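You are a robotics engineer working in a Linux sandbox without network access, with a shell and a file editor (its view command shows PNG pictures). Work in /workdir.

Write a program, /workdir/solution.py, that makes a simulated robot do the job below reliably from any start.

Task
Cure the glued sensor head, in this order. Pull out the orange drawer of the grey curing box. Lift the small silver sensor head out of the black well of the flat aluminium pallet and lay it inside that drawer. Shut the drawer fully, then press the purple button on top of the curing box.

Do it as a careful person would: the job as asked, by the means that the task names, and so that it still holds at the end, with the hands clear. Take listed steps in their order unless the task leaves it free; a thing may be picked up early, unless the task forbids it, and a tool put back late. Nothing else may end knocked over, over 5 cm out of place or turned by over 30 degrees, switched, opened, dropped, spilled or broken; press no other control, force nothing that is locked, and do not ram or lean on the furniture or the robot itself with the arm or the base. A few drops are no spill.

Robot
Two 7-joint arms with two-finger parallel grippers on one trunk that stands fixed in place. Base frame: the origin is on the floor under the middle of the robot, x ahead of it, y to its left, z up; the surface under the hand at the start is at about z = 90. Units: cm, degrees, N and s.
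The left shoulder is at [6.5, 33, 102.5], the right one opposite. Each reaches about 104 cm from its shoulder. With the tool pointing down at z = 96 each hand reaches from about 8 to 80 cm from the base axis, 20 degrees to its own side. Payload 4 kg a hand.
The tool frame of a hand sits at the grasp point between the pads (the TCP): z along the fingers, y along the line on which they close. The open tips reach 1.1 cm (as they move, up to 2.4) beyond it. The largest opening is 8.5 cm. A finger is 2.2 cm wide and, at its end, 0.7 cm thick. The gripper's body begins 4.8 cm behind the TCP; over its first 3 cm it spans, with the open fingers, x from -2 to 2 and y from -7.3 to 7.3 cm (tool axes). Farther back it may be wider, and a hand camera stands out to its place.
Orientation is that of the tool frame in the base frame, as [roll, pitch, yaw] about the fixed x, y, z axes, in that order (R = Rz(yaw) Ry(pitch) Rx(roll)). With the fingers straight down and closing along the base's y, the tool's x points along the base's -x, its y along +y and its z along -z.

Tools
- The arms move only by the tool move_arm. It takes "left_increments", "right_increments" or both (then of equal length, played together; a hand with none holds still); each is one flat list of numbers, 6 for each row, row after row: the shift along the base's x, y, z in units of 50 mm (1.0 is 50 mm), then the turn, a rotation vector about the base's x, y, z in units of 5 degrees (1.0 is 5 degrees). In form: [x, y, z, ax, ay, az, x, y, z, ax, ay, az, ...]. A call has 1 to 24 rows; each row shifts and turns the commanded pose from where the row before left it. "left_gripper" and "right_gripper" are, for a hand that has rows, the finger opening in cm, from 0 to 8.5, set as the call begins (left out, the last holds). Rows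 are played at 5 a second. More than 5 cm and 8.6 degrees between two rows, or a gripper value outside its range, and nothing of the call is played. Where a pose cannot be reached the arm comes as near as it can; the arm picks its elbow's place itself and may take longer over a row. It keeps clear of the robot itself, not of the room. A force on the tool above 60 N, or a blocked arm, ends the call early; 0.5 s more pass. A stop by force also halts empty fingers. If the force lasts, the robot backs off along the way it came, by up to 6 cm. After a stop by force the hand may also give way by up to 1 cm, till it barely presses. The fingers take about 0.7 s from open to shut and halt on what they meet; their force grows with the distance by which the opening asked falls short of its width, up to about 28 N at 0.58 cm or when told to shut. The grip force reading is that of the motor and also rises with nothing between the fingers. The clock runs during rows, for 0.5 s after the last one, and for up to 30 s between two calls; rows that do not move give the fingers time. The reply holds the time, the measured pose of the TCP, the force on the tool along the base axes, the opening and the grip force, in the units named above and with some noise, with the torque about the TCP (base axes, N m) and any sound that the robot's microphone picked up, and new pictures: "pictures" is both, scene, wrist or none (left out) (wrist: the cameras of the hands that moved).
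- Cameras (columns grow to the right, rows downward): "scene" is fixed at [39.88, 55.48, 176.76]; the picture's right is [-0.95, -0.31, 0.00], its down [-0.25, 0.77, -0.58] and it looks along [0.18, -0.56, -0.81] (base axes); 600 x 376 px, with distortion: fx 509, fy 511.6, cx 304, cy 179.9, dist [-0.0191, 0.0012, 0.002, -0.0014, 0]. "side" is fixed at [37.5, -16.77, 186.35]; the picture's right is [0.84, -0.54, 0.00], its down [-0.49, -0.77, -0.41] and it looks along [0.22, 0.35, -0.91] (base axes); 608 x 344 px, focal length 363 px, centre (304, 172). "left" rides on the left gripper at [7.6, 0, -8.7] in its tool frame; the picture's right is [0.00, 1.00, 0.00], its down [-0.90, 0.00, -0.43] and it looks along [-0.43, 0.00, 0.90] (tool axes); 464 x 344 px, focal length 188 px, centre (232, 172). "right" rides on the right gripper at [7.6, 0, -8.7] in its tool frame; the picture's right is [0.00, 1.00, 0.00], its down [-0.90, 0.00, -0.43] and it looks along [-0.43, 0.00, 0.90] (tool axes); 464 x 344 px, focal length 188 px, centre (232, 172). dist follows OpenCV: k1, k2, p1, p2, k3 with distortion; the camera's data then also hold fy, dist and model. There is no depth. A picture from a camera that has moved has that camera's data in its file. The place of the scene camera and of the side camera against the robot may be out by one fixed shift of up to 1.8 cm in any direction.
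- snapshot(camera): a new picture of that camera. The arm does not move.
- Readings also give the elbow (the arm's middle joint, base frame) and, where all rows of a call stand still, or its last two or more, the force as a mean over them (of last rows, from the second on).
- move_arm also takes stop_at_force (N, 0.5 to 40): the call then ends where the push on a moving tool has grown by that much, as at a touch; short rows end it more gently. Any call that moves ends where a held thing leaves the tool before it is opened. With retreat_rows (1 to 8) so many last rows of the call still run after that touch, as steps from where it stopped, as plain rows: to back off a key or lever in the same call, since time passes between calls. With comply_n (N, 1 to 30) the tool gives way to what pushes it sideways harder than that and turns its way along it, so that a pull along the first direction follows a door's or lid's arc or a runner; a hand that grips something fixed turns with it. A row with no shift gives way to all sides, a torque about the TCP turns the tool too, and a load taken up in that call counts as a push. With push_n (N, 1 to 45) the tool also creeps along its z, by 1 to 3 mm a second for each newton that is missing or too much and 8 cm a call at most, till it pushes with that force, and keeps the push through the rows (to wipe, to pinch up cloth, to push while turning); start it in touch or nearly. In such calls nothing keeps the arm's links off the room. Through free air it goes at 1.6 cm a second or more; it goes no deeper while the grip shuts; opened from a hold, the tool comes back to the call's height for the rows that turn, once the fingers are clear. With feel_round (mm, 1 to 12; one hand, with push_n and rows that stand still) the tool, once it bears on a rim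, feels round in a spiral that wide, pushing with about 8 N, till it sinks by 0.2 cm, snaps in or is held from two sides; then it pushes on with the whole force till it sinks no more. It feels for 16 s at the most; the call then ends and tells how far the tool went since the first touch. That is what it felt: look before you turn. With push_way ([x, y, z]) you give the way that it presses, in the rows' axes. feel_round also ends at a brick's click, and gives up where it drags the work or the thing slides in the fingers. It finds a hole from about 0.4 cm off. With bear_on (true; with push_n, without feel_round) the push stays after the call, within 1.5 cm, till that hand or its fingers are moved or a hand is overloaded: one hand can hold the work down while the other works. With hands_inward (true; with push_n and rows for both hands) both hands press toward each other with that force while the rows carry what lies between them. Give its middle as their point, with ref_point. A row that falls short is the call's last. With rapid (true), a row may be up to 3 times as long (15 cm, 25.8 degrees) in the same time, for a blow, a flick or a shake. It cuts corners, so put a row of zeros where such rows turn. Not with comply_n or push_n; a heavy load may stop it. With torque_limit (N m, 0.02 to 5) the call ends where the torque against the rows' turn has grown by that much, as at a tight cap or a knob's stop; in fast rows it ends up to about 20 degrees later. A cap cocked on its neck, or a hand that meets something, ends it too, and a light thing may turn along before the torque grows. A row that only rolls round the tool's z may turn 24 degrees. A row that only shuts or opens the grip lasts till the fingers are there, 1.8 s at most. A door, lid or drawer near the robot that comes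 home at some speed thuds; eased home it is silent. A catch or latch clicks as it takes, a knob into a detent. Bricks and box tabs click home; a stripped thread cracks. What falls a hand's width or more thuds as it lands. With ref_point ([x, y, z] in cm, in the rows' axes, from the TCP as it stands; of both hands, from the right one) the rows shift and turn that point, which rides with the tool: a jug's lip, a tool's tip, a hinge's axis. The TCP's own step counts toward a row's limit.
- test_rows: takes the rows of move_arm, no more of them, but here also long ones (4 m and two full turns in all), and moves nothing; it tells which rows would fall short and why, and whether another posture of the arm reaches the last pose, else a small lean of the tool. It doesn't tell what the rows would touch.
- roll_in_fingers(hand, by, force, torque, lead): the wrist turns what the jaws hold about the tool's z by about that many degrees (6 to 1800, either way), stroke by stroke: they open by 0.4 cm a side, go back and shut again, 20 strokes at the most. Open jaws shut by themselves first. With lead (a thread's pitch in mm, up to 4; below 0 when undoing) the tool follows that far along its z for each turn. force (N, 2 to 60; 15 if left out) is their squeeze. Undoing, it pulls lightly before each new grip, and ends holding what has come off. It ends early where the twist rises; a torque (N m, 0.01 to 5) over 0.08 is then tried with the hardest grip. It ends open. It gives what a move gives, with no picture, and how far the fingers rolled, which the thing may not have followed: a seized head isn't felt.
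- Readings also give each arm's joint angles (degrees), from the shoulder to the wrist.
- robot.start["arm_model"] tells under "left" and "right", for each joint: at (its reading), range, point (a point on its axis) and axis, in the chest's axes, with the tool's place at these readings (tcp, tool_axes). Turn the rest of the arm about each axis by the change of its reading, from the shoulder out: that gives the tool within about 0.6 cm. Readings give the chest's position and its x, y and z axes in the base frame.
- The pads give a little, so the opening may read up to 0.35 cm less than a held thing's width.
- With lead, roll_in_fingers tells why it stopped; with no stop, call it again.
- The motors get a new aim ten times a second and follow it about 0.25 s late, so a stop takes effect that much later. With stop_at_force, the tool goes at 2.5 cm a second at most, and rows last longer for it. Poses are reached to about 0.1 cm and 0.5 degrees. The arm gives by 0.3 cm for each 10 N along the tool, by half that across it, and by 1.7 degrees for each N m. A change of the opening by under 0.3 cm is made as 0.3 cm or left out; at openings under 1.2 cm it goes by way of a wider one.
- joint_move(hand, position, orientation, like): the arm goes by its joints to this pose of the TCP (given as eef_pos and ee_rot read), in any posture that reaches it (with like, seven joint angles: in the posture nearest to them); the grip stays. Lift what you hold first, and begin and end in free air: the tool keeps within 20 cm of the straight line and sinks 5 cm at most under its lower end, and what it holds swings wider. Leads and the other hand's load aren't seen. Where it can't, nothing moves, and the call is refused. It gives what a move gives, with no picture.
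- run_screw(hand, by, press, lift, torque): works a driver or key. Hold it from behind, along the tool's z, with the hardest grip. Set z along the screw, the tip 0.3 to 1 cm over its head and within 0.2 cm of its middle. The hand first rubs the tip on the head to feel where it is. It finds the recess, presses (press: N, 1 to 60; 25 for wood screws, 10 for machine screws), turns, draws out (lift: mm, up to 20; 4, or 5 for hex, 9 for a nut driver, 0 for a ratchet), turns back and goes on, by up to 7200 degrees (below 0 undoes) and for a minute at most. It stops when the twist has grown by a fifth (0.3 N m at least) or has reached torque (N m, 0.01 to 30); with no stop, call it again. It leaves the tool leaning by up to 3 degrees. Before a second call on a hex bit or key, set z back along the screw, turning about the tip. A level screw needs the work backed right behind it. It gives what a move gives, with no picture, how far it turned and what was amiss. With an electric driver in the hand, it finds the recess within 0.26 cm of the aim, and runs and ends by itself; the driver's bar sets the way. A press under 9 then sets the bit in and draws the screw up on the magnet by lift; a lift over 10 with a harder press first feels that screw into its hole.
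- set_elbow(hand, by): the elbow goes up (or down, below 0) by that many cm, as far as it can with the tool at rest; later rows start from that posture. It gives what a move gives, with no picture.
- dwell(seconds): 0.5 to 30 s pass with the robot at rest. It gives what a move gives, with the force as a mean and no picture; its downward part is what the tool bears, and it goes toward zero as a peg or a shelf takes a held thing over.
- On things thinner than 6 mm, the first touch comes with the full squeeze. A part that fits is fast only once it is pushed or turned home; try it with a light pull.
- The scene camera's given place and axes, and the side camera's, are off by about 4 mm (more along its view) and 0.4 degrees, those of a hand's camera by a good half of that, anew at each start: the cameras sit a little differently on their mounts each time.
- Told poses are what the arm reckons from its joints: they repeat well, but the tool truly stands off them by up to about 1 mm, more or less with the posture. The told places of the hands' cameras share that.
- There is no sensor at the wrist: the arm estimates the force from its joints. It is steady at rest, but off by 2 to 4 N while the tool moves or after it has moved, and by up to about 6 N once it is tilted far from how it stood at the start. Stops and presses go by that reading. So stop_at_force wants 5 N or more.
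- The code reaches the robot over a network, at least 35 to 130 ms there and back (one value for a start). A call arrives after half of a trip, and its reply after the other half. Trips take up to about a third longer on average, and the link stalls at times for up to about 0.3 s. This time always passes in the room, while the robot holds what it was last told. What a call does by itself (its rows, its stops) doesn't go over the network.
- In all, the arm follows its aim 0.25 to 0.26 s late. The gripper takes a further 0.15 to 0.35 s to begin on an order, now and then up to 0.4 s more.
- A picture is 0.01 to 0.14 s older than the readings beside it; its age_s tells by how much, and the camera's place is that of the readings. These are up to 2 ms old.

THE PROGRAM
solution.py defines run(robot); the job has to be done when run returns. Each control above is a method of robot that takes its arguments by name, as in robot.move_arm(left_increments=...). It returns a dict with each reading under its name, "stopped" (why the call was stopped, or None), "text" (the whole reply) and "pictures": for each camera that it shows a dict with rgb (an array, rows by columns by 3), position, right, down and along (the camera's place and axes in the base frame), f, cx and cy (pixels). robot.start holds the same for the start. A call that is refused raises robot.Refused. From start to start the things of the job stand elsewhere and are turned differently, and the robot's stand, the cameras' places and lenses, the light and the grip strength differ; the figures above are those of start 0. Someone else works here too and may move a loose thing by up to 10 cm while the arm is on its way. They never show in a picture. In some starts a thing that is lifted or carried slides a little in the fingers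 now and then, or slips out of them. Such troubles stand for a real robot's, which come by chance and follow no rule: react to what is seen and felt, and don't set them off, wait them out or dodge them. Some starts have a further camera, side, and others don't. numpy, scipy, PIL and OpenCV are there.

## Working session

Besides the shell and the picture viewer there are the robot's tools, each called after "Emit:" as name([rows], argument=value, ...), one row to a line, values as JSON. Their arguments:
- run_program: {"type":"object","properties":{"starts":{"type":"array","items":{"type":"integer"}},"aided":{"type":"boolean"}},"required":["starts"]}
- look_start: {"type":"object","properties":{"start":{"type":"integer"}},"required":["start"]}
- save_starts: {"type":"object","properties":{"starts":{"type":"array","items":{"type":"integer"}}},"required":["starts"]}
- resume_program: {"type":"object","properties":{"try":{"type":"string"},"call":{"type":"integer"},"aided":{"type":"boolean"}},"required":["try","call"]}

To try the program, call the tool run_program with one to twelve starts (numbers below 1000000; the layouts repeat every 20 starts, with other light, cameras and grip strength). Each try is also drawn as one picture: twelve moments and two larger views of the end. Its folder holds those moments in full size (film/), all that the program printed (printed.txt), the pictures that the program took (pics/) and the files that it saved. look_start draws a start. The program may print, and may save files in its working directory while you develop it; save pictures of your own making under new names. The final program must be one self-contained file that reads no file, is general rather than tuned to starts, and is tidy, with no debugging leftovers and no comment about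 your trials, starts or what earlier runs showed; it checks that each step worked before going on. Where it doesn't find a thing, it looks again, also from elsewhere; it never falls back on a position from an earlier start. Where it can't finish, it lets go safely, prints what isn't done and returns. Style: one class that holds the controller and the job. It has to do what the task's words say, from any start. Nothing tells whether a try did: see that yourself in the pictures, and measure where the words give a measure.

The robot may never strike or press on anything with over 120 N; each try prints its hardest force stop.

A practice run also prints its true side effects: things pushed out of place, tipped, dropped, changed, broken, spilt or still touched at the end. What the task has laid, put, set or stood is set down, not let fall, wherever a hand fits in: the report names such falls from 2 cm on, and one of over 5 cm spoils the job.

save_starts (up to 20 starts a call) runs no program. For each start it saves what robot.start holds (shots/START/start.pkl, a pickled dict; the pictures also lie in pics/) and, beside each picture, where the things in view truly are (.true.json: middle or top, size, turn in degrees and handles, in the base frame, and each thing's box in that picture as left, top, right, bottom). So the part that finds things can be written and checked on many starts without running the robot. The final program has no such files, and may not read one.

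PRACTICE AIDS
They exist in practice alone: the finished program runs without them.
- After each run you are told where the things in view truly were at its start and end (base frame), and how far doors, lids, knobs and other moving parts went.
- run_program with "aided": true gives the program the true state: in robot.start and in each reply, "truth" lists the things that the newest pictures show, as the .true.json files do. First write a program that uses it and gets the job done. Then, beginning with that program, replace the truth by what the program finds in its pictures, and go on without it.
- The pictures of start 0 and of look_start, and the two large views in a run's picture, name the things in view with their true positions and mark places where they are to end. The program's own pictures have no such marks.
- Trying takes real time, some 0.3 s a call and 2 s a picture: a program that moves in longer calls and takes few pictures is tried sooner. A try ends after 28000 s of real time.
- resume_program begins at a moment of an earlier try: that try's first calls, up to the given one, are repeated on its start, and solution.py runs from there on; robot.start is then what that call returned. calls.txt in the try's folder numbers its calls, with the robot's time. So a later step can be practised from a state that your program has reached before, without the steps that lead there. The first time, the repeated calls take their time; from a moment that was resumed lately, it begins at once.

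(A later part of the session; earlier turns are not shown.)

```bash
cd /workdir; wc dev/main.py; sed -n 1,420p dev/main.py
```

```text
  902  5391 46639 dev/main.py
"""Lay the sensor head in the curing box's drawer, shut the drawer and start the cure.

Lengths are in cm, angles in degrees and forces in N. Cuboids are pairs of opposite corners.
"""
import itertools
from collections import namedtuple

import cv2
import numpy as np
from scipy.optimize import least_squares
from scipy.spatial.transform import Rotation

BENCH = 90.0
UP = np.array([0.0, 0.0, 1.0])

# The curing box, from the middle of the shut drawer's handle: inward, to the left, up.
HANDLE_HEIGHT = 4.2
TRAVEL = 11.5
HANDLE = ((-0.4, -3.9, -0.4), (3.0, 3.9, 0.4))
FRONT = ((3.0, -7.3, -3.0), (3.5, 7.3, 2.0))
TRAY = ((3.5, -6.1, -2.6), (17.5, 6.1, -2.1))
TRAY_WALL = (0.4, 0.8)
HOUSING = ((3.6, -9.3, -4.2), (22.0, 9.3, 6.8))
ABOVE_SLOT = ((3.6, -9.3, 1.2), (22.0, 9.3, 6.8))
CONTROLS = ((7.0, -6.0, 6.8), (10.2, 6.0, 9.0))
DISPLAY = ((3.6, -0.6, 3.1), (3.6, 7.6, 5.5))
BUTTON = np.array([8.6, -4.5, 7.7])

# The pallet, from the bench under its middle, with its long side first.
PALLET = ((-9.5, -8.25, 0.0), (9.5, 8.25, 1.2))
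WELL = ((-6.3, -5.3, 0.0), (6.3, 5.3, 1.6))
WELL_WALL = (0.6, 0.8)

# Length, width and height of the sensor head, for each way that it can rest.
HEAD_STANCES = ((2.1, 1.3, 1.0), (2.1, 1.0, 1.3), (1.3, 1.0, 2.1))

# The gripper, in its tool frame.
OPEN = 8.5
FINGER_HALF_WIDTH = 1.1
WRIST_BLOCKS = (((3.0, -2.2, -13.0), (10.0, 2.2, -8.0)), ((-7.5, -4.5, -16.0), (4.5, 4.5, -8.5)))

# Joint ranges that keep the arm off its limits and its singular postures.
JOINT_BOUNDS = ((-130, 10, -140, 22, -165, -112, -60), (130, 120, 140, 140, 165, 112, 170))
OUTWARD = {"left": 1, "right": -1}

Head = namedtuple("Head", "top yaw size score")
Grasp = namedtuple("Grasp", "hand position yaw lean gap route")


class CuringJob:
    """Controller, vision and steps of the job."""

    class Failed(Exception):
        """A step could not be done."""

    def __init__(self, robot):
        self.robot = robot
        self.state = robot.start
        self.hand = None
        self.mount_error = {"left": np.zeros(3), "right": np.zeros(3)}
        self.box = None
        self.slide = 0.0
        self.pallet = None
        self.idle_display = None
        self.survey_poses = None
        self.reference = None
        self.carrying = False

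    # ---------------------------------------------------------------- the job

    def run(self):
        steps = [("find the curing box", self.find_box),
                 ("pull out the drawer", self.open_drawer),
                 ("lay the sensor head in the drawer", self.load_head),
                 ("shut the drawer", self.shut_drawer),
                 ("press the purple button", self.start_cure)]
        for index, (_, step) in enumerate(steps):
            try:
                step()
            except (self.Failed, self.robot.Refused) as trouble:
                self.let_go()
                print(f"Stopped: {trouble}. Not done: {'; '.join(name for name, _ in steps[index:])}.")
                return
        print("Done: the sensor head is in the shut drawer and the cure was started.")

    def find_box(self):
        first = [self.view(picture, camera) for camera, picture in self.robot.start["pictures"].items()]
        self.use("left")
        for views in self.lookouts(first):
            self.box = self.spot_box(views)
            if self.box is not None and self.measure_box():
                return
        raise self.Failed("the curing box was not seen")

    def measure_box(self):
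        """Fit the box's pose and the hand camera's mount to pictures from three places."""
        self.face_box()
        views = [self.look("left")]
        rough = self.spot_box(views)
        fit = None if rough is None else self.fit_box(views, rough)
        if fit is None:
            return False
        self.box = fit[:4]
        self.move(self.on_box([-8, 0, 8]), self.attitude(self.box[3], 28))
        views.append(self.look("left"))
        self.move(*self.handle_pose(9), gap=3.0)
        views.append(self.look("left"))
        fit = self.fit_box(views, self.box)
        if fit is None:
            return False
        self.box, self.mount_error["left"] = fit[:4], fit[4:]
        self.idle_display = self.display(self.remounted(views[0], fit[4:]))
        return True

    def lookouts(self, first):
        """Sets of pictures in which to look for a thing: those at hand, then new ones from elsewhere."""
        yield first
        for place in ((45, 15), (45, -10), (45, 40), (55, 0), (55, 30)):
            self.jump(np.array([*place, BENCH + 30]), self.attitude(0, 15))
            yield [self.look(self.hand), self.look("scene")]

    def open_drawer(self):
        for _ in range(3):
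            self.shift_drawer(TRAVEL)
            if self.slide > TRAVEL - 1.5:
                return
        raise self.Failed("the drawer does not come out")

    def shut_drawer(self):
        for _ in range(3):
            view = self.shift_drawer(0.0)
            if self.slide < 0.3 and self.display(view) @ self.idle_display > 0.75:
                return
        raise self.Failed("the drawer does not shut")

    def shift_drawer(self, goal):
        """Take the drawer by its handle to the end stop at `goal`, then look how far it stands out."""
        self.use("left")
        self.move(*self.handle_pose(9), gap=3.0)
        self.move(*self.handle_pose(4.5))
        if self.move(*self.handle_pose(1.3), stop_at_force=8):
            self.grip(0)
            if 0.4 < self.gap() < 1.2:
                way = self.turn("z", self.box[3])[:, 0] * (-1 if goal > 0 else 1)
                self.play(way * max(abs(goal - self.slide) - 0.8, 0.1), step=0.5, stop_at_force=20)
                self.play(way * 2.4, step=0.15, stop_at_force=10)
            self.grip(3.0)
        position, rotation = self.pose()
        self.play(-5 * rotation[:, 2], step=1.5)
        self.move(position + 15 * UP, self.attitude(self.box[3] + 60, 0))
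        for side in (0, -5, 5):
            self.face_box(side)
            view = self.look("left")
            slide = self.measure_slide(view)
            if slide is not None:
                self.slide = slide
                return view
        raise self.Failed("the drawer's front is not seen")

    def handle_pose(self, standoff):
        """The tool leaning toward the box, its fingers closing across the bar."""
        rotation = self.attitude(self.box[3], 35) @ self.turn("z", -90)
        return self.on_box([0, 0, 0], self.slide) - standoff * rotation[:, 2], rotation

    def face_box(self, side=0):
        """Go to the place from which the left camera sees the box's front and top."""
        self.jump(self.on_box([-10, side, 17]), self.attitude(self.box[3], 0))

    def load_head(self):
        """Bring the head to the tray from wherever it is found, until it is seen to lie there."""
        self.plan_survey()
        for _ in range(10):
            head = self.find_head()
            if self.in_tray(head):
                self.face_box()
                return
            grasp = self.plan_grasp(head)
            if grasp is None:
                self.drag_free(head)
            elif self.pick(head, grasp):
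                self.carry(grasp)
            self.rise()
        raise self.Failed("the sensor head could not be brought to the drawer")

    def tray_spot(self):
        """The middle of the part of the tray that stands out of the box."""
        return self.on_box([HOUSING[0][0] - self.slide / 2, 0, TRAY[1][2]])

    def in_tray(self, head, margin=0.7):
        """Whether the head lies on the tray, with its middle at least `margin` from the sides."""
        depth, side, height = (head.top - self.on_box([0, 0, 0], self.slide)) @ self.turn("z", self.box[3])
        return TRAY[0][0] < depth < TRAY[1][0] and abs(side) < TRAY[1][1] - margin and height > TRAY[1][2]

    def plan_survey(self):
        """Find the pallet, and choose places from which it, the tray and the way between are seen."""
        cameras = [camera for camera in self.robot.start["pictures"] if camera != "right"]
        for views in self.lookouts([self.look(camera) for camera in sorted(cameras)]):
            found = [pallet for pallet in map(self.spot_pallet, views) if pallet is not None]
            if found:
                self.pallet = found[0]
                tray, well = self.tray_spot(), np.append(self.pallet[:2], self.bench)
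                between = (tray + well) / 2
                self.survey_poses = [self.view_pose(place) for place in (tray, between, well)]
                return
        raise self.Failed("the pallet was not seen")

    def view_pose(self, place, height=16.5):
        """A pose above everything from which the hand camera sees `place`."""
        position = np.append(place[:2], self.bench + height)
        inward = self.turn("z", self.box[3])[:, 0]
        for back, lean in itertools.product((0, 5, 10), (0, 10, 20, 30)):
            pose = position - (back + lean / 6) * inward, self.attitude(self.box[3], lean)
            if self.posture(self.hand, *pose) is not None:
                return pose
        return self.pose()

    def survey(self):
        """Pictures of the tray, the way to it and the well, with the pallet's place brought up to date."""
        views = []
        for pose in self.survey_poses:
            self.move(*pose, gap=OPEN)
            views.append(self.scan())
        for view in views[::-1]:
            pallet = self.spot_pallet(view)
            if pallet is not None:
                self.pallet = pallet
                break
        return views

    def find_head(self):
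        """Look in the well, then closely wherever something new shows."""
        self.use("left")
        ruled_out = []
        for _ in range(4):
            views = self.survey()
            head = self.search_head(views[1:], self.brightest_in_well(views[2]))
            if head.score > 0.55:
                self.reference = views
                return head
            fresh = self.new_things(self.reference, views) if self.reference else []
            if fresh and fresh[0].score > 0.12 and self.in_tray(fresh[0], 1.6):
                return fresh[0]
            guesses = [guess for guess in fresh + [head._replace(score=0.0)]
                       if all(np.linalg.norm(guess.top - place) > 1.5 for place in ruled_out)]
            if not guesses:
                break
            head = self.inspect(guesses[0].top)
            if head.score > (0.3 if guesses[0].score > 0.1 else 0.5):
                return head
            ruled_out.append(guesses[0].top)
        raise self.Failed("the sensor head was not seen")

    def inspect(self, place):
        """The best match of the head near `place`, in two close pictures."""
        inward, left = self.turn("z", self.box[3]).T[:2]
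        views = []
        for side in (-4, 4):
            for height, back in ((10, 0), (10, 3), (10, 6), (13, 0), (13, 3), (16.5, 0)):
                pose = self.view_pose(place + side * left - back * inward, height)
                if self.clearance(*pose, OPEN, self.bench) > 2.0:
                    break
            self.move(*pose, gap=OPEN)
            views.append(self.scan())
        self.rise()
        return self.search_head(views, place)

    def plan_grasp(self, head):
        """The plainest grasp that an arm reaches, that fits between things and that can be carried in."""
        floor = head.top[2] - head.size[2]
        options = []
        for hand, twist, lean, shift, room in itertools.product(
                OUTWARD, range(0, 360, 15), (0, 10, 15, 20, 25, 30, 35), (0, 0.5, -0.5), (1.8, 1.0)):
            off_box = (head.yaw + twist - self.box[3] + 180) % 360 - 180
            skew = abs((twist + 45) % 90 - 45)
            if abs(off_box) <= 100:
                cost = 26 * (hand == "right") + lean + 0.3 * abs(off_box) + 2 * skew + 30 * abs(shift) - 25 * room
                options.append((cost, hand, twist, self.box[3] + off_box, lean, shift, room))
        for margin, (_, hand, twist, yaw, lean, shift, room) in itertools.product((0.35, 0.05), sorted(options)):
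            across = np.abs(self.turn("z", twist)[:2, 1]) @ np.maximum(head.size[:2], 1.3)
            rotation = self.attitude(yaw, lean)
            position = self.tcp_over(np.append(head.top[:2], floor), rotation, across + room)
            position += shift * self.turn("z", yaw)[:, 0]
            fits = all(self.clearance(position, rotation, gap, floor) > margin
                       for gap in np.linspace(across + room, 0.8, 4))
            if fits and all(self.posture(hand, position + rise * UP, rotation) is not None for rise in (5, 0)):
                route = self.plan_route(hand, position, yaw, lean, floor)
                if route:
                    return Grasp(hand, position, yaw, lean, across + room, route)
        return None

    def tcp_over(self, spot, rotation, gap):
        """The TCP's place with the pads round a small thing at `spot` and the tips on the floor."""
        along = rotation[:, 2]
        past_middle = (0.5 - FINGER_HALF_WIDTH * abs(rotation[2, 0])) / -along[2]
        return spot + 0.5 * UP + (past_middle - self.finger_reach(gap)) * along

    def plan_route(self, hand, start, yaw, lean, floor):
        """Poses that carry the head low, round the drawer's front, and down to the tray."""
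        left = self.turn("z", self.box[3])[:, 1]
        end_yaws = [np.clip(yaw - self.box[3], -15, 15)] + [-OUTWARD[hand] * by for by in (0, 15, 30)]
        first = self.attitude(yaw, lean)
        for lift, end_yaw in itertools.product((1.7, 5.3, 10.0), end_yaws):
            last = self.attitude(self.box[3] + end_yaw, min(lean, 20))
            end = self.tcp_over(self.tray_spot(), last, 2.1)
            beside = end + left * np.clip((start - end) @ left, -13, 13)
            route = [(np.append(p[:2], end[2] + lift), r) for p, r in ((start, first), (beside, last), (end, last))]
            way = [self.between(a, b, t) for a, b in zip(route, route[1:]) for t in np.linspace(0, 1, 15)]
            if (self.clearance(end, last, 4.0, self.tray_spot()[2]) > 0.5
                    and all(self.clearance(*pose, 2.1, floor) > 0.6 for pose in way)
                    and self.posture(hand, end + 6 * UP, last) is not None):
                return route + [(end, last)]
        return None

    def pick(self, head, grasp):
        """Go down round the head, watching that it is still there, and grip it."""
        if grasp.hand != self.hand:
            self.use(grasp.hand)
            self.jump(np.array([42, 12 * OUTWARD[grasp.hand], self.bench + 22]), self.attitude(0, 0))
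        position, rotation = grasp.position.copy(), self.attitude(grasp.yaw, grasp.lean)
        self.move(np.append(position[:2], self.bench + 14), rotation, gap=grasp.gap)
        for height in (5.5, head.size[2] + 1.0):
            self.move(position + height * UP, rotation, step=2.0)
            if self.refine_head([self.scan()], head, radius=0.45).score < 0.45 * head.score:
                return False
        self.move(position + (head.size[2] + 0.6) * UP, rotation, stop_at_force=6)
        if not self.move(position + 0.7 * UP, rotation, step=0.25, stop_at_force=6):
            return False
        if not self.play(-1.4 * UP, step=0.1, stop_at_force=5):
            position[2] = self.pose()[0][2]
        self.move(position + 0.25 * UP, rotation)
        self.grip(0)
        self.carrying = self.holds_head()
        if not self.carrying:
            self.grip(grasp.gap)
        return self.carrying

    def drag_free(self, head):
        """Draw a head that lies against a wall into the open, with the shut fingertips on its top."""
        floor = head.top[2] - head.size[2]
        ways = [self.turn("z", self.box[3] + angle)[:, 0] for angle in range(0, 360, 45)]
        way = max(ways, key=lambda way: sum(self.distance((head.top + far * way)[None] * [1, 1, 0], floor)
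                                            for far in (1.5, 3.5)))
        for offset, yaw, lean in itertools.product(np.arange(0, 1.1, 0.1), (0, -30, 30, -60, 60), (0, 10, 20)):
            rotation = self.attitude(self.box[3] + yaw, lean)
            touch = self.tcp_on(head.top + offset * way, rotation)
            if (min(self.clearance(touch + far * way, rotation, 0, head.top[2]) for far in (0, 3.5)) > 0.05
                    and self.posture("left", touch + 5 * UP, rotation) is not None):
                break
        else:
            raise self.Failed("the fingers cannot get at the sensor head")
        self.move(np.append(touch[:2], self.bench + 14), rotation, gap=0)
        self.move(touch + 4 * UP, rotation, step=2.0)
        self.move(touch + 0.7 * UP, rotation, stop_at_force=6)
        self.play(-1.2 * UP, step=0.1, stop_at_force=5)
        rows = np.zeros((24, 6))
        rows[10:, :3] = way * 0.05
        self.send(rows, push_n=7)

    def tcp_on(self, point, rotation):
        """The TCP's place with the lowest part of the shut fingertips on `point`."""
        edge = (FINGER_HALF_WIDTH - 0.2) * np.sign(np.round(rotation[2, 0], 2))
        return point - self.finger_reach(0) * rotation[:, 2] + edge * rotation[:, 0]

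    def holds_head(self):
        return 0.7 < self.gap() < 2.6

    def carry(self, grasp):
        """Carry the head along its route and set it down; give up the route if it slips out."""
        (lifted, first), *way, (end, last) = grasp.route
        for pose in [(np.append(self.pose()[0][:2], lifted[2]), first)] + way:
            for _ in range(3):
                if self.move(*pose, step=1.5) or not self.holds_head():
                    break
            else:
                raise self.Failed("the way to the drawer is blocked")
            if not self.holds_head():
                self.carrying = False
                return
        self.move(end + 1.0 * UP, last, step=0.4, stop_at_force=6)
        self.set_down(2.0)

    def set_down(self, depth):
        """Lower the head until it rests, and open the fingers round it."""
        width = self.gap()
        if self.holds_head():
            self.play(-depth * UP, step=0.1, stop_at_force=5)
        if self.holds_head():
            self.grip(width + 1.4)
        self.carrying = False

    def start_cure(self):
        """Press the button with the edge of the shut fingers, until the display tells of the cure."""
        button = self.on_box(BUTTON)
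        for lean, yaw in itertools.product(range(15, 46, 5), (0, -20)):
            rotation = self.attitude(self.box[3] + yaw, lean)
            touch = self.tcp_on(button, rotation)
            if self.posture("left", touch + 5 * UP, rotation) is not None:
                break
        for force in (10, 16, 22):
            self.move(touch + 5 * UP, rotation, gap=0)
            self.move(touch + 0.8 * UP, rotation, stop_at_force=6)
            self.play(-2.8 * UP, step=0.12, stop_at_force=force)
            self.play(-0.35 * UP, step=0.12)
            self.move(touch + 5 * UP, rotation)
            self.face_box()
            view = self.look("left")
            slide = self.measure_slide(view)
            if slide is not None and slide > 0.4:
                self.slide = slide
                self.shut_drawer()
            elif self.display(view) @ self.idle_display < 0.75:
                self.state = self.robot.dwell(seconds=5)
                return
        raise self.Failed("the box does not answer the button")

    def let_go(self):
        """Put down what is held and take the hand away."""
        try:
            if self.carrying:
                self.set_down(self.pose()[0][2] - self.bench)
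```

```bash
cd /workdir; sed -n 420,902p dev/main.py
```

```text
                self.set_down(self.pose()[0][2] - self.bench)
            elif self.gap() < 1.5:
                self.grip(3.0)
            self.rise()
        except self.robot.Refused as trouble:
            print(f"The hand could not be taken away: {trouble}")

    # ---------------------------------------------------------------- motion

    def pose(self, hand=None):
        hand = hand or self.hand
        return np.array(self.state[hand + "_eef_pos"], float), self.turn("xyz", self.state[hand + "_ee_rot"])

    def gap(self):
        return self.state[self.hand + "_finger_gap"]

    def attitude(self, yaw, lean):
        """The tool pointing down with its camera behind it, leaning forward and turned by `yaw`."""
        return self.turn("z", yaw) @ self.turn("y", -lean) @ np.diag([-1.0, 1.0, -1.0])

    def send(self, rows, gap=None, **options):
        """Play rows of the working hand; tell whether they all ran."""
        for first in range(0, len(rows), 24):
            arguments = {self.hand + "_increments": np.ravel(rows[first:first + 24]).tolist(), **options}
            if gap is not None:
                arguments[self.hand + "_gripper"] = float(gap)
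            self.state = self.robot.move_arm(**arguments)
            if self.state["stopped"] or "out of reach" in self.state["text"]:
                return False
        return True

    def play(self, shift, turn=(0, 0, 0), step=3.5, **options):
        count = int(max(np.linalg.norm(shift) / step, np.linalg.norm(turn) / 8)) + 1
        return self.send(np.tile(np.append(shift, turn) / (5 * count), (count, 1)), **options)

    def move(self, position, rotation, **options):
        """Go straight to a pose; tell whether the tool got there."""
        now, facing = self.pose()
        turn = Rotation.from_matrix(rotation @ facing.T).as_rotvec(degrees=True)
        return self.play(position - now, turn, **options)

    def grip(self, gap):
        self.send(np.zeros((5, 6)), gap=gap)

    def rise(self, height=16.5):
        """Go straight up, clear of the box; far from the shoulder, draw the hand in once it is free."""
        position, rotation = self.pose()
        if position[2] < self.bench + height - 0.5:
            self.play(min(4.0, self.bench + height - position[2]) * UP, step=1.5)
            position = np.append(position[:2], self.bench + height)
            inward = np.append([6.5, 33 * OUTWARD[self.hand]] - position[:2], 0)
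            for share in (0, 0.05, 0.1, 0.15):
                if self.posture(self.hand, position + share * inward, rotation) is not None:
                    break
            self.move(position + share * inward, rotation)

    def jump(self, position, rotation):
        """Go through free air to a high pose, in a posture that leaves the joints room, and open."""
        self.rise()
        like = self.posture(self.hand, position, rotation)
        joints = np.array(self.state[self.hand + "_joint angles"])
        if like is not None and self.pose()[0][2] < self.bench + 19:
            self.move(position, rotation)
            joints = np.array(self.state[self.hand + "_joint angles"])
        if like is not None and np.abs(like - joints).max() > 20:
            try:
                self.state = self.robot.joint_move(
                    hand=self.hand, position=position.tolist(), like=like.tolist(),
                    orientation=Rotation.from_matrix(rotation).as_euler("xyz", degrees=True).tolist())
            except self.robot.Refused:
                pass
        self.move(position, rotation, gap=OPEN)

    def use(self, hand):
        """Make this the working hand, with the other one out of its way."""
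        if hand != self.hand:
            self.hand = "right" if hand == "left" else "left"
            side = OUTWARD[self.hand]
            self.jump(np.array([34, 44 * side, BENCH + 30]), self.attitude(25 * side, 0))
            self.hand = hand

    def arm(self, hand, joints):
        """The tool's position and rotation, and the elbow's position, at these joint angles."""
        start = self.robot.start
        model = start["arm_model"][hand]
        turns = Rotation.from_rotvec(model["axis"] * (joints - model["at"])[:, None], degrees=True).as_matrix()
        rotation, shift, places = np.transpose(start["chest axes"]), np.array(start["chest position"]), []
        for point, turn in zip(np.array(model["point"]), turns):
            places.append(shift + rotation @ point)
            rotation = rotation @ turn
            shift = places[-1] - rotation @ point
        return shift + rotation @ model["tcp"], rotation @ np.transpose(model["tool_axes"]), places[3]

    def posture(self, hand, position, rotation):
        """Joint angles for a pose, with the elbow up and out; None where it is out of easy reach."""
        wanted_elbow = np.array([6.5, 85 * OUTWARD[hand], 180])

        def misses(joints):
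            place, facing, elbow = self.arm(hand, joints)
            return np.concatenate([place - position, 20 * (facing - rotation).ravel(), 0.02 * (elbow - wanted_elbow)])

        fit = least_squares(misses, [-10.0, 45, -45, 65, 35, 70, 120], bounds=JOINT_BOUNDS, ftol=1e-4, max_nfev=40)
        return fit.x if np.linalg.norm(fit.fun[:12]) < 0.2 else None

    def clearance(self, position, rotation, gap, floor):
        """The least distance from the hand to the known things that stand higher than `floor`."""
        blocks = self.finger_blocks(gap) + list(WRIST_BLOCKS)
        points = np.concatenate([self.lattice(block, (7, 4, 4)).reshape(-1, 3) for block in blocks])
        return self.distance(position + points @ rotation.T, floor)

    def distance(self, points, floor):
        """The least distance from points to the known things higher than `floor`, or to the space under them."""
        least = np.inf
        for _, origin, yaw, low, high in self.solids():
            if origin[2] + high[2] > floor + 0.3:
                local = (points - origin) @ self.turn("z", yaw)
                beyond = np.maximum(local - high, (low - local) * [1, 1, 0])
                least = min(least, np.linalg.norm(np.maximum(beyond, 0), axis=1).min())
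        return least

    @staticmethod
    def between(first, last, share):
        turn = Rotation.from_matrix(last[1] @ first[1].T).as_rotvec()
        return first[0] + share * (last[0] - first[0]), Rotation.from_rotvec(share * turn).as_matrix() @ first[1]

    # ---------------------------------------------------------------- geometry

    @staticmethod
    def turn(axis, angle):
        return Rotation.from_euler(axis, angle, degrees=True).as_matrix()

    def on_box(self, points, slide=0.0, box=None):
        """Base coordinates of points of the box; `slide` draws them out with the drawer."""
        box = self.box if box is None else box
        return box[:3] + (np.asarray(points) - [slide, 0, 0]) @ self.turn("z", box[3]).T

    @staticmethod
    def lattice(extent, counts):
        """Points that fill the cuboid between two corners, shaped counts + (3,)."""
        axes = [np.linspace(low, high, n) for low, high, n in zip(*extent, counts)]
        return np.stack(np.meshgrid(*axes, indexing="ij"), axis=-1)

    def solids(self):
        """The known things as (name, origin, yaw, low corner, high corner)."""
        def basin(name, origin, yaw, extent, wall):
            (x0, y0, z0), (x1, y1, z1) = extent
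            thick, top = wall[0], z1 + wall[1]
            walls = [((x0, y0, z0), (x0 + thick, y1, top)), ((x1 - thick, y0, z0), (x1, y1, top)),
                     ((x0, y0, z0), (x1, y0 + thick, top)), ((x0, y1 - thick, z0), (x1, y1, top))]
            return [(name, origin, yaw, *extent)] + [("wall", origin, yaw, *w) for w in walls]

        drawer, yaw = self.on_box([0, 0, 0], self.slide), self.box[3]
        found = [("housing", self.box[:3], yaw, *HOUSING), ("controls", self.box[:3], yaw, *CONTROLS),
                 ("front", drawer, yaw, *FRONT), ("front", drawer, yaw, *HANDLE)]
        found += basin("tray", drawer, yaw, TRAY, TRAY_WALL)
        if self.pallet is not None:
            origin = np.append(self.pallet[:2], self.bench)
            found += [("pallet", origin, self.pallet[2], *PALLET)]
            found += basin("well", origin, self.pallet[2], WELL, WELL_WALL)
        return found

    @property
    def bench(self):
        return BENCH if self.box is None else self.box[2] - HANDLE_HEIGHT

    def floor(self, points):
        """Height of the surface on which a small thing would rest at these points."""
        height = np.full(points.shape[:-1], self.bench)
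        for name, origin, yaw, low, high in self.solids():
            if name in ("housing", "pallet", "well", "tray", "wall"):
                local = ((points - origin) @ self.turn("z", yaw))[..., :2]
                over = np.all((local > low[:2]) & (local < high[:2]), axis=-1)
                height[over] = origin[2] + high[2]
        return height

    @staticmethod
    def finger_reach(gap):
        """How far the fingertips stand beyond the TCP at this opening."""
        return 2.4 - 1.3 * (gap / OPEN) ** 3

    def finger_blocks(self, gap):
        """Cuboids, in the tool frame, that enclose the fingers and their linkage."""
        tip, half = self.finger_reach(gap), gap / 2
        blocks = []
        for side in (1, -1):
            blocks += [((-1.1, side * half, tip - 1.5), (1.1, side * (half + 0.8), tip)),
                       ((-1.1, side * half, tip - 3.8), (1.1, side * (half + 1.4), tip - 1.5)),
                       ((-1.9, side * half, tip - 6.0), (1.9, side * (half + 3.2), tip - 3.8)),
                       ((-2.0, side * 1.0, -7.8), (2.0, side * (6.3 + gap / 8), tip - 6.0))]
        return blocks + [((-3.8, -3.8, -7.8), (3.8, 3.8, -6.3))]

    # ---------------------------------------------------------------- pictures

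    def view(self, picture, camera):
        """A picture with its white-balanced colours and the part not hidden by the gripper."""
        view = dict(picture)
        rgb = picture["rgb"].astype(np.float32)
        lit = rgb[(rgb.min(axis=2) > 60) & (rgb.max(axis=2) < 245)]
        if len(lit) > 100:
            rgb /= np.median(lit / lit[:, 1:2], axis=0)
        view["colour"] = rgb
        view["grey"] = np.log(rgb.mean(axis=2) + 25)
        view["clear"] = np.ones(rgb.shape[:2], np.float32)
        if camera in OUTWARD:
            view = self.remounted(view, self.mount_error[camera])
            position, rotation = self.pose(camera)
            for block in self.finger_blocks(self.state[camera + "_finger_gap"]):
                self.hide(view, position + self.lattice(block, (2, 2, 2)) @ rotation.T, 4)
        view["clear"][[0, 1, 2, -3, -2, -1]] = view["clear"][:, [0, 1, 2, -3, -2, -1]] = 0
        return view

    def hide(self, view, corners, margin):
        """Mark what lies behind a cuboid, and `margin` pixels round it, as not seen."""
        hull = cv2.convexHull(np.round(self.project(view, corners.reshape(-1, 3))).astype(np.int32))
        cv2.fillConvexPoly(view["clear"], hull, 0)
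        cv2.polylines(view["clear"], [hull], True, 0, 2 * margin)

    def remounted(self, view, error):
        """The same view with the camera shifted along its own axes."""
        return {**view, "position": view["position"] + error @ self.lens(view)[2]}

    def look(self, camera):
        return self.view(self.robot.snapshot(camera=camera)["pictures"][camera], camera)

    def scan(self):
        """A picture from the working hand, with its slopes; the box's upper parts count as not seen."""
        view = self.look(self.hand)
        for block, slide in ((ABOVE_SLOT, 0.0), (CONTROLS, 0.0), (FRONT, self.slide)):
            self.hide(view, self.on_box(self.lattice(block, (2, 2, 2)), slide), 1)
        dy, dx = np.gradient(cv2.GaussianBlur(view["grey"], (0, 0), 0.6)) * view["clear"]
        view["slopes"] = np.dstack([dx, dy, view["clear"]])
        return view

    @staticmethod
    def lens(view):
        matrix = np.array([[view["f"], 0, view["cx"] - 0.5], [0, view.get("fy", view["f"]), view["cy"] - 0.5],
                           [0, 0, 1]])
        axes = np.array([view["right"], view["down"], view["along"]], float)
        return matrix, np.array(view.get("dist", np.zeros(5)), float), axes

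    def project(self, view, points):
        """Pixel places of points in the base frame."""
        matrix, (k1, k2, p1, p2, k3), axes = self.lens(view)
        local = (points - np.asarray(view["position"])) @ axes.T
        depth = np.maximum(local[..., 2], 0.5)
        x, y = local[..., 0] / depth, local[..., 1] / depth
        if "dist" in view:
            r2 = np.minimum(x * x + y * y, 1.0)
            gain = 1 + r2 * (k1 + r2 * (k2 + r2 * k3))
            x, y = (x * gain + 2 * p1 * x * y + p2 * (r2 + 2 * x * x),
                    y * gain + 2 * p2 * x * y + p1 * (r2 + 2 * y * y))
        return np.stack([matrix[0, 0] * x + matrix[0, 2], matrix[1, 1] * y + matrix[1, 2]], axis=-1)

    def on_plane(self, view, pixel, height):
        """The point at this height that a pixel shows."""
        matrix, dist, axes = self.lens(view)
        flat = cv2.undistortPoints(np.array([[pixel]], float), matrix, dist)[0, 0]
        ray = np.append(flat, 1) @ axes
        return view["position"] + ray * (height - view["position"][2]) / min(ray[2], -1e-3)

    @staticmethod
    def sample(image, pixels):
        """Values of an image at an array of pixel places; zero outside it."""
        grid = pixels.reshape(len(pixels), -1, 2).astype(np.float32)
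        return cv2.remap(image, grid, None, cv2.INTER_LINEAR).reshape(pixels.shape[:-1])

    def plane(self, centre, yaw, radius, pitch):
        """A square, level grid of points round `centre`, with its axes turned by `yaw`."""
        count = 2 * round(radius / pitch) + 1
        edge = pitch * (count // 2)
        grid = self.lattice(((-edge, -edge, 0), (edge, edge, 0)), (count, count, 1))[:, :, 0]
        return centre + grid @ self.turn("z", yaw).T

    # ---------------------------------------------------------------- seeing the box

    @staticmethod
    def orange(view):
        red, green, blue = np.moveaxis(view["colour"], 2, 0)
        return (red - np.maximum(green, blue)) * (green > blue - 12)

    @staticmethod
    def purple_spots(view):
        red, green, blue = np.moveaxis(cv2.GaussianBlur(view["colour"], (0, 0), 0.7), 2, 0)
        mask = (red > 1.1 * green + 3) & (blue > 1.25 * green + 6) & (blue > red)
        _, _, stats, centres = cv2.connectedComponentsWithStats(mask.astype(np.uint8))
        return [centre for centre, area in zip(centres[1:], stats[1:, 4]) if area >= 5]

    def spot_box(self, views):
        """Rough pose of the box: a purple spot with the orange front at the right place beside it."""
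        height = BENCH + HANDLE_HEIGHT + BUTTON[2]
        buttons = [self.on_plane(v, spot, height) for v in views for spot in self.purple_spots(v)]
        masks = [(self.orange(v) > 0.2 * v["colour"][..., 0] + 5).astype(np.float32) for v in views]
        front = self.lattice(FRONT, (2, 13, 5)).reshape(26, -1, 3)
        lid = self.lattice(HOUSING, (9, 9, 2))[1:5, 1:-1, 1]
        best, best_score = None, 0.4
        for button, yaw in itertools.product(buttons, range(-90, 91, 3)):
            if np.linalg.norm(button[:2]) < 120:
                box = np.append(button - self.turn("z", yaw) @ BUTTON, yaw)
                plate, top = self.on_box(front, box=box), self.on_box(lid, box=box)
                cover = [self.sample(m, self.project(v, plate)).mean() - self.sample(m, self.project(v, top)).mean()
                         for v, m in zip(views, masks)]
                score = max(cover) + 0.2 * (sum(cover) - max(cover))
                if score > best_score:
                    best, best_score = box, score
        return best

    def front_edges(self, view, box, slide, reach):
        """Points of the front plate's outline, with the pixels and normals of the edges near them."""
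        corners = self.lattice(FRONT, (2, 2, 2)).reshape(-1, 3)
        pixels = self.project(view, self.on_box(corners, slide, box))
        hull = cv2.convexHull(pixels.astype(np.float32), returnPoints=False)[:, 0]
        orange = cv2.GaussianBlur(self.orange(view), (0, 0), 0.8)
        offsets = np.arange(-reach, reach + 0.1, 0.25)
        edges = []
        for a, b in zip(hull, np.roll(hull, 1)):
            along = pixels[b] - pixels[a]
            count = min(16, int(np.linalg.norm(along) / 2.5))
            if count < 4:
                continue
            normal = np.array([along[1], -along[0]]) / np.linalg.norm(along)
            normal *= np.sign(normal @ (pixels[a] - pixels.mean(axis=0)))
            points = corners[a] + np.linspace(0.12, 0.88, count)[:, None] * (corners[b] - corners[a])
            lines = self.project(view, self.on_box(points, slide, box))[:, None] + offsets[:, None] * normal
            drop = self.sample(orange, lines - 1.5 * normal) - self.sample(orange, lines + 1.5 * normal)
            clear = self.sample(view["clear"], lines).min(axis=1) > 0.9
            edges += [(point, line[d.argmax()], normal)
                      for point, line, d, seen in zip(points, lines, drop, clear) if seen and d.max() > 8]
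        return [np.array(column) for column in zip(*edges)] if edges else None

    def fit_front(self, views, guess, unpack, with_button):
        """Fit values to the front plate's outline; `unpack` makes (box, slide, mount error) of them."""
        button = BUTTON - 0.2 * UP
        for reach in (12, 6, 3, 3):
            box, slide, mount = unpack(guess)
            edges = [(v, e) for v in views if (e := self.front_edges(self.remounted(v, mount), box, slide, reach))]
            spots = [(v, spot) for v in views if with_button for spot in self.purple_spots(v)
                     if np.linalg.norm(spot - self.project(v, self.on_box(button, box=box))) < 10 + reach]
            if not edges or (with_button and not spots):
                return None

            def misses(values):
                box, slide, mount = unpack(values)
                terms = [3 * mount]
                for view, (points, pixels, normals) in edges:
                    seen = self.project(self.remounted(view, mount), self.on_box(points, slide, box))
                    terms.append(np.sum((seen - pixels) * normals, axis=1))
                for view, spot in 3 * spots:
                    terms.append(self.project(self.remounted(view, mount), self.on_box(button, box=box)) - spot)
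                return np.concatenate(terms)

            fit = least_squares(misses, guess, loss="cauchy", f_scale=reach / 3)
            guess = fit.x
        agreeing = np.abs(fit.fun) < 2.0
        return guess if agreeing.sum() >= 15 * len(views) and agreeing.mean() > 0.55 else None

    def fit_box(self, views, guess):
        """The box's pose followed by the camera's mount error, or None."""
        return self.fit_front(views, np.append(guess, np.zeros(3)), lambda values: (values[:4], 0.0, values[4:]), True)

    def measure_slide(self, view):
        """How far the drawer stands out, or None where its front is not seen."""
        orange = self.orange(view)
        front = self.lattice(FRONT, (2, 13, 5)).reshape(2, -1, 3)
        slides = np.arange(0, TRAVEL + 0.1, 0.25)
        cover = [self.sample(orange, self.project(view, self.on_box(front, s))).mean() for s in slides]
        guess = [slides[np.argmax(cover)]]
        fit = self.fit_front([view], guess, lambda values: (self.box, values[0], np.zeros(3)), False)
        return None if fit is None else fit[0]

    def display(self, view):
        """The lit pattern on the display; the product of two of these is their likeness."""
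        pixels = self.project(view, self.on_box(self.lattice(DISPLAY, (1, 41, 13))[0]))
        glow = cv2.GaussianBlur(self.sample(view["colour"][..., 1].copy(), pixels), (0, 0), 0.8)
        glow -= cv2.GaussianBlur(glow, (0, 0), 4)
        return glow.ravel() / max(np.linalg.norm(glow), 1e-6)

    # ---------------------------------------------------------------- seeing the pallet and the head

    def spot_pallet(self, view):
        """Place and yaw of the pallet, as a dark rectangle of the well's size in a bright frame."""
        pitch = 0.2
        grid = self.plane(np.array([60.0, 0.0, self.bench + WELL[1][2] + WELL_WALL[1]]), 0, 55, pitch)
        pixels = self.project(view, grid)
        grey, clear = self.sample(view["grey"], pixels), self.sample(view["clear"], pixels) > 0.9
        size = 2 * np.array(WELL[1][:2])
        best, best_score = None, 0.0
        for level in np.arange(4.0, 5.4, 0.1):
            dark = cv2.morphologyEx((clear & (grey < level)).astype(np.uint8), cv2.MORPH_OPEN, np.ones((2, 2)))
            for contour in cv2.findContours(dark, cv2.RETR_LIST, cv2.CHAIN_APPROX_SIMPLE)[0]:
                (column, row), sides, angle = cv2.minAreaRect(contour)
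                misfit = np.abs((np.sort(sides)[::-1] + 1) * pitch - size).max()
                if misfit > 1.6 or cv2.contourArea(contour) < 0.85 * sides[0] * sides[1]:
                    continue
                centre = grid[0, 0] + pitch * np.array([row, column, 0])
                yaw = (90 - angle if sides[0] > sides[1] else -angle) % 180
                local = np.abs((grid - centre) @ self.turn("z", yaw))[..., :2]
                beyond = (local - size / 2).max(axis=-1)
                frame, inside = grey[clear & (beyond > 0.8) & (beyond < 1.8)], grey[clear & (beyond < 0)]
                contrast = np.percentile(frame, 15) - np.median(inside) if len(frame) > 500 else 0
                if contrast > 0.3 and contrast - 0.1 * misfit > best_score:
                    best, best_score = np.array([centre[0], centre[1], yaw]), contrast - 0.1 * misfit
        return best

    def edge_support(self, view, starts, ends, pieces):
        """For many straight edges: how well each shows without running on, and how much it counts."""
        first, last = self.project(view, starts), self.project(view, ends)
        length = np.linalg.norm(last - first, axis=1, keepdims=True)
        along = (last - first) / length
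        steps = np.hstack([np.linspace(0.1, 0.9, 3 * pieces) * length, 0 * length - [2.5, 4, 5.5], length + [2.5, 4, 5.5]])
        pixels = (first[:, None] + steps[..., None] * along[:, None]).astype(np.float32)
        dx, dy, clear = np.moveaxis(cv2.remap(view["slopes"], pixels, None, cv2.INTER_LINEAR), 2, 0)
        crosswise = np.abs((dx * along[:, 1:] - dy * along[:, :1]).reshape(len(first), -1, 3).mean(axis=2))
        lengthwise = np.abs(dx * along[:, :1] + dy * along[:, 1:]).reshape(len(first), -1, 3).mean(axis=2)
        running_on = crosswise[:, pieces:].max(axis=1, keepdims=True)
        edge = np.maximum(crosswise - 0.5 * lengthwise - running_on, 0)[:, :pieces]
        support = np.sqrt(edge / (edge + 0.05)).mean(axis=1)
        return length[:, 0] * np.array([support, 0.3 + 0.7 * clear[:, :3 * pieces].mean(axis=1)])

    def match_head(self, views, spots, size, yaw):
        """The best of these resting places for the head, by the edges that would show of it."""
        frame, half = self.turn("z", yaw), np.array(size) / 2
        centres = spots + half[2] * UP
        total = 0
        for view, axis, signs in itertools.product(views, range(3), itertools.product((1, -1), repeat=2)):
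            outward = np.insert(signs, axis, 0)
            eye = (view["position"] - centres.mean(axis=0)) @ frame
            if np.any(outward * eye > half):
                middle, reach = centres + frame @ (outward * half), frame[:, axis] * half[axis]
                total += self.edge_support(view, middle - reach, middle + reach, round(size[axis] / 0.55))
        scores = total[0] / total[1]
        return Head(spots[scores.argmax()] + size[2] * UP, yaw, size, scores.max())

    def search_head(self, views, centre, radius=1.4):
        """The best match of the head, in any stance, on the surfaces near `centre`."""
        grid = self.plane(centre, 0, radius, 0.12).reshape(-1, 3)
        levels = [self.floor(grid + shift) for shift in self.plane(np.zeros(3), 0, 0.3, 0.3).reshape(-1, 3)]
        spots = np.unique(np.vstack([np.column_stack([grid[:, :2], level]) for level in levels]), axis=0)
        rough = [self.match_head(views, spots, size, yaw) for size in HEAD_STANCES for yaw in range(0, 180, 12)]
        return self.best([self.refine_head(views, head) for head in sorted(rough, key=lambda head: head.score)[-5:]])

    def refine_head(self, views, head, radius=0.25):
        """The best match close to an earlier one; the height is kept where there is but one picture."""
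        grid = self.plane(head.top - head.size[2] * UP, 0, radius, 0.05).reshape(-1, 3)
        spots = np.vstack([grid + lift * UP for lift in ((0,) if len(views) == 1 else (-0.15, 0, 0.15))])
        return self.best([self.match_head(views, spots, head.size, head.yaw + by) for by in range(-6, 7, 3)])

    @staticmethod
    def best(heads):
        return max(heads, key=lambda head: head.score)

    def brightest_in_well(self, view):
        """The middle of the brightest patch within the well's walls."""
        grid = self.plane(np.append(self.pallet[:2], self.bench + WELL[1][2] + 1.0), self.pallet[2], 7, 0.1)
        local = np.abs((grid[..., :2] - self.pallet[:2]) @ self.turn("z", self.pallet[2])[:2, :2])
        inside = np.all(local < np.subtract(WELL[1][:2], WELL_WALL[0]), axis=-1)
        grey = self.sample(view["grey"], self.project(view, grid))
        glow = cv2.GaussianBlur((grey - np.median(grey[inside])) * inside, (0, 0), 5)
        return grid[np.unravel_index(glow.argmax(), glow.shape)]

    def new_things(self, before, after):
        """Guesses at the head, the best first: places with sharp detail that the pictures from before lack."""
        def detail(grey):
            return np.abs(cv2.GaussianBlur(grey, (0, 0), 0.9) - cv2.GaussianBlur(grey, (0, 0), 2.0))

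        pitch = 0.1
        grid = self.plane(self.survey_poses[1][0] * [1, 1, 0], 0, 30, pitch)
        grid[..., 2] = self.floor(grid) + 0.8
        total, seen = 0, 0
        for old, new in zip(before, after):
            earlier = cv2.dilate(detail(old["grey"]), np.ones((3, 3)))
            pixels, old_pixels = self.project(new, grid), self.project(old, grid)
            clear = self.sample(new["clear"], pixels) * self.sample(old["clear"], old_pixels)
            fresh = self.sample(detail(new["grey"]), pixels) - 1.2 * self.sample(earlier, old_pixels) - 0.005
            total += np.sqrt(cv2.GaussianBlur(np.clip(fresh, 0, 0.1) * clear, (0, 0), 0.55 / pitch))
            seen += clear
        score = total / np.maximum(seen, 1.5)
        peaks = (score == cv2.dilate(score, np.ones((31, 31)))) & (score > 0.04)
        found = [Head(place, 0.0, HEAD_STANCES[0], value) for place, value in zip(grid[peaks], score[peaks])]
        return sorted(found, key=lambda guess: -guess.score)


def run(robot):
    CuringJob(robot).run()
```

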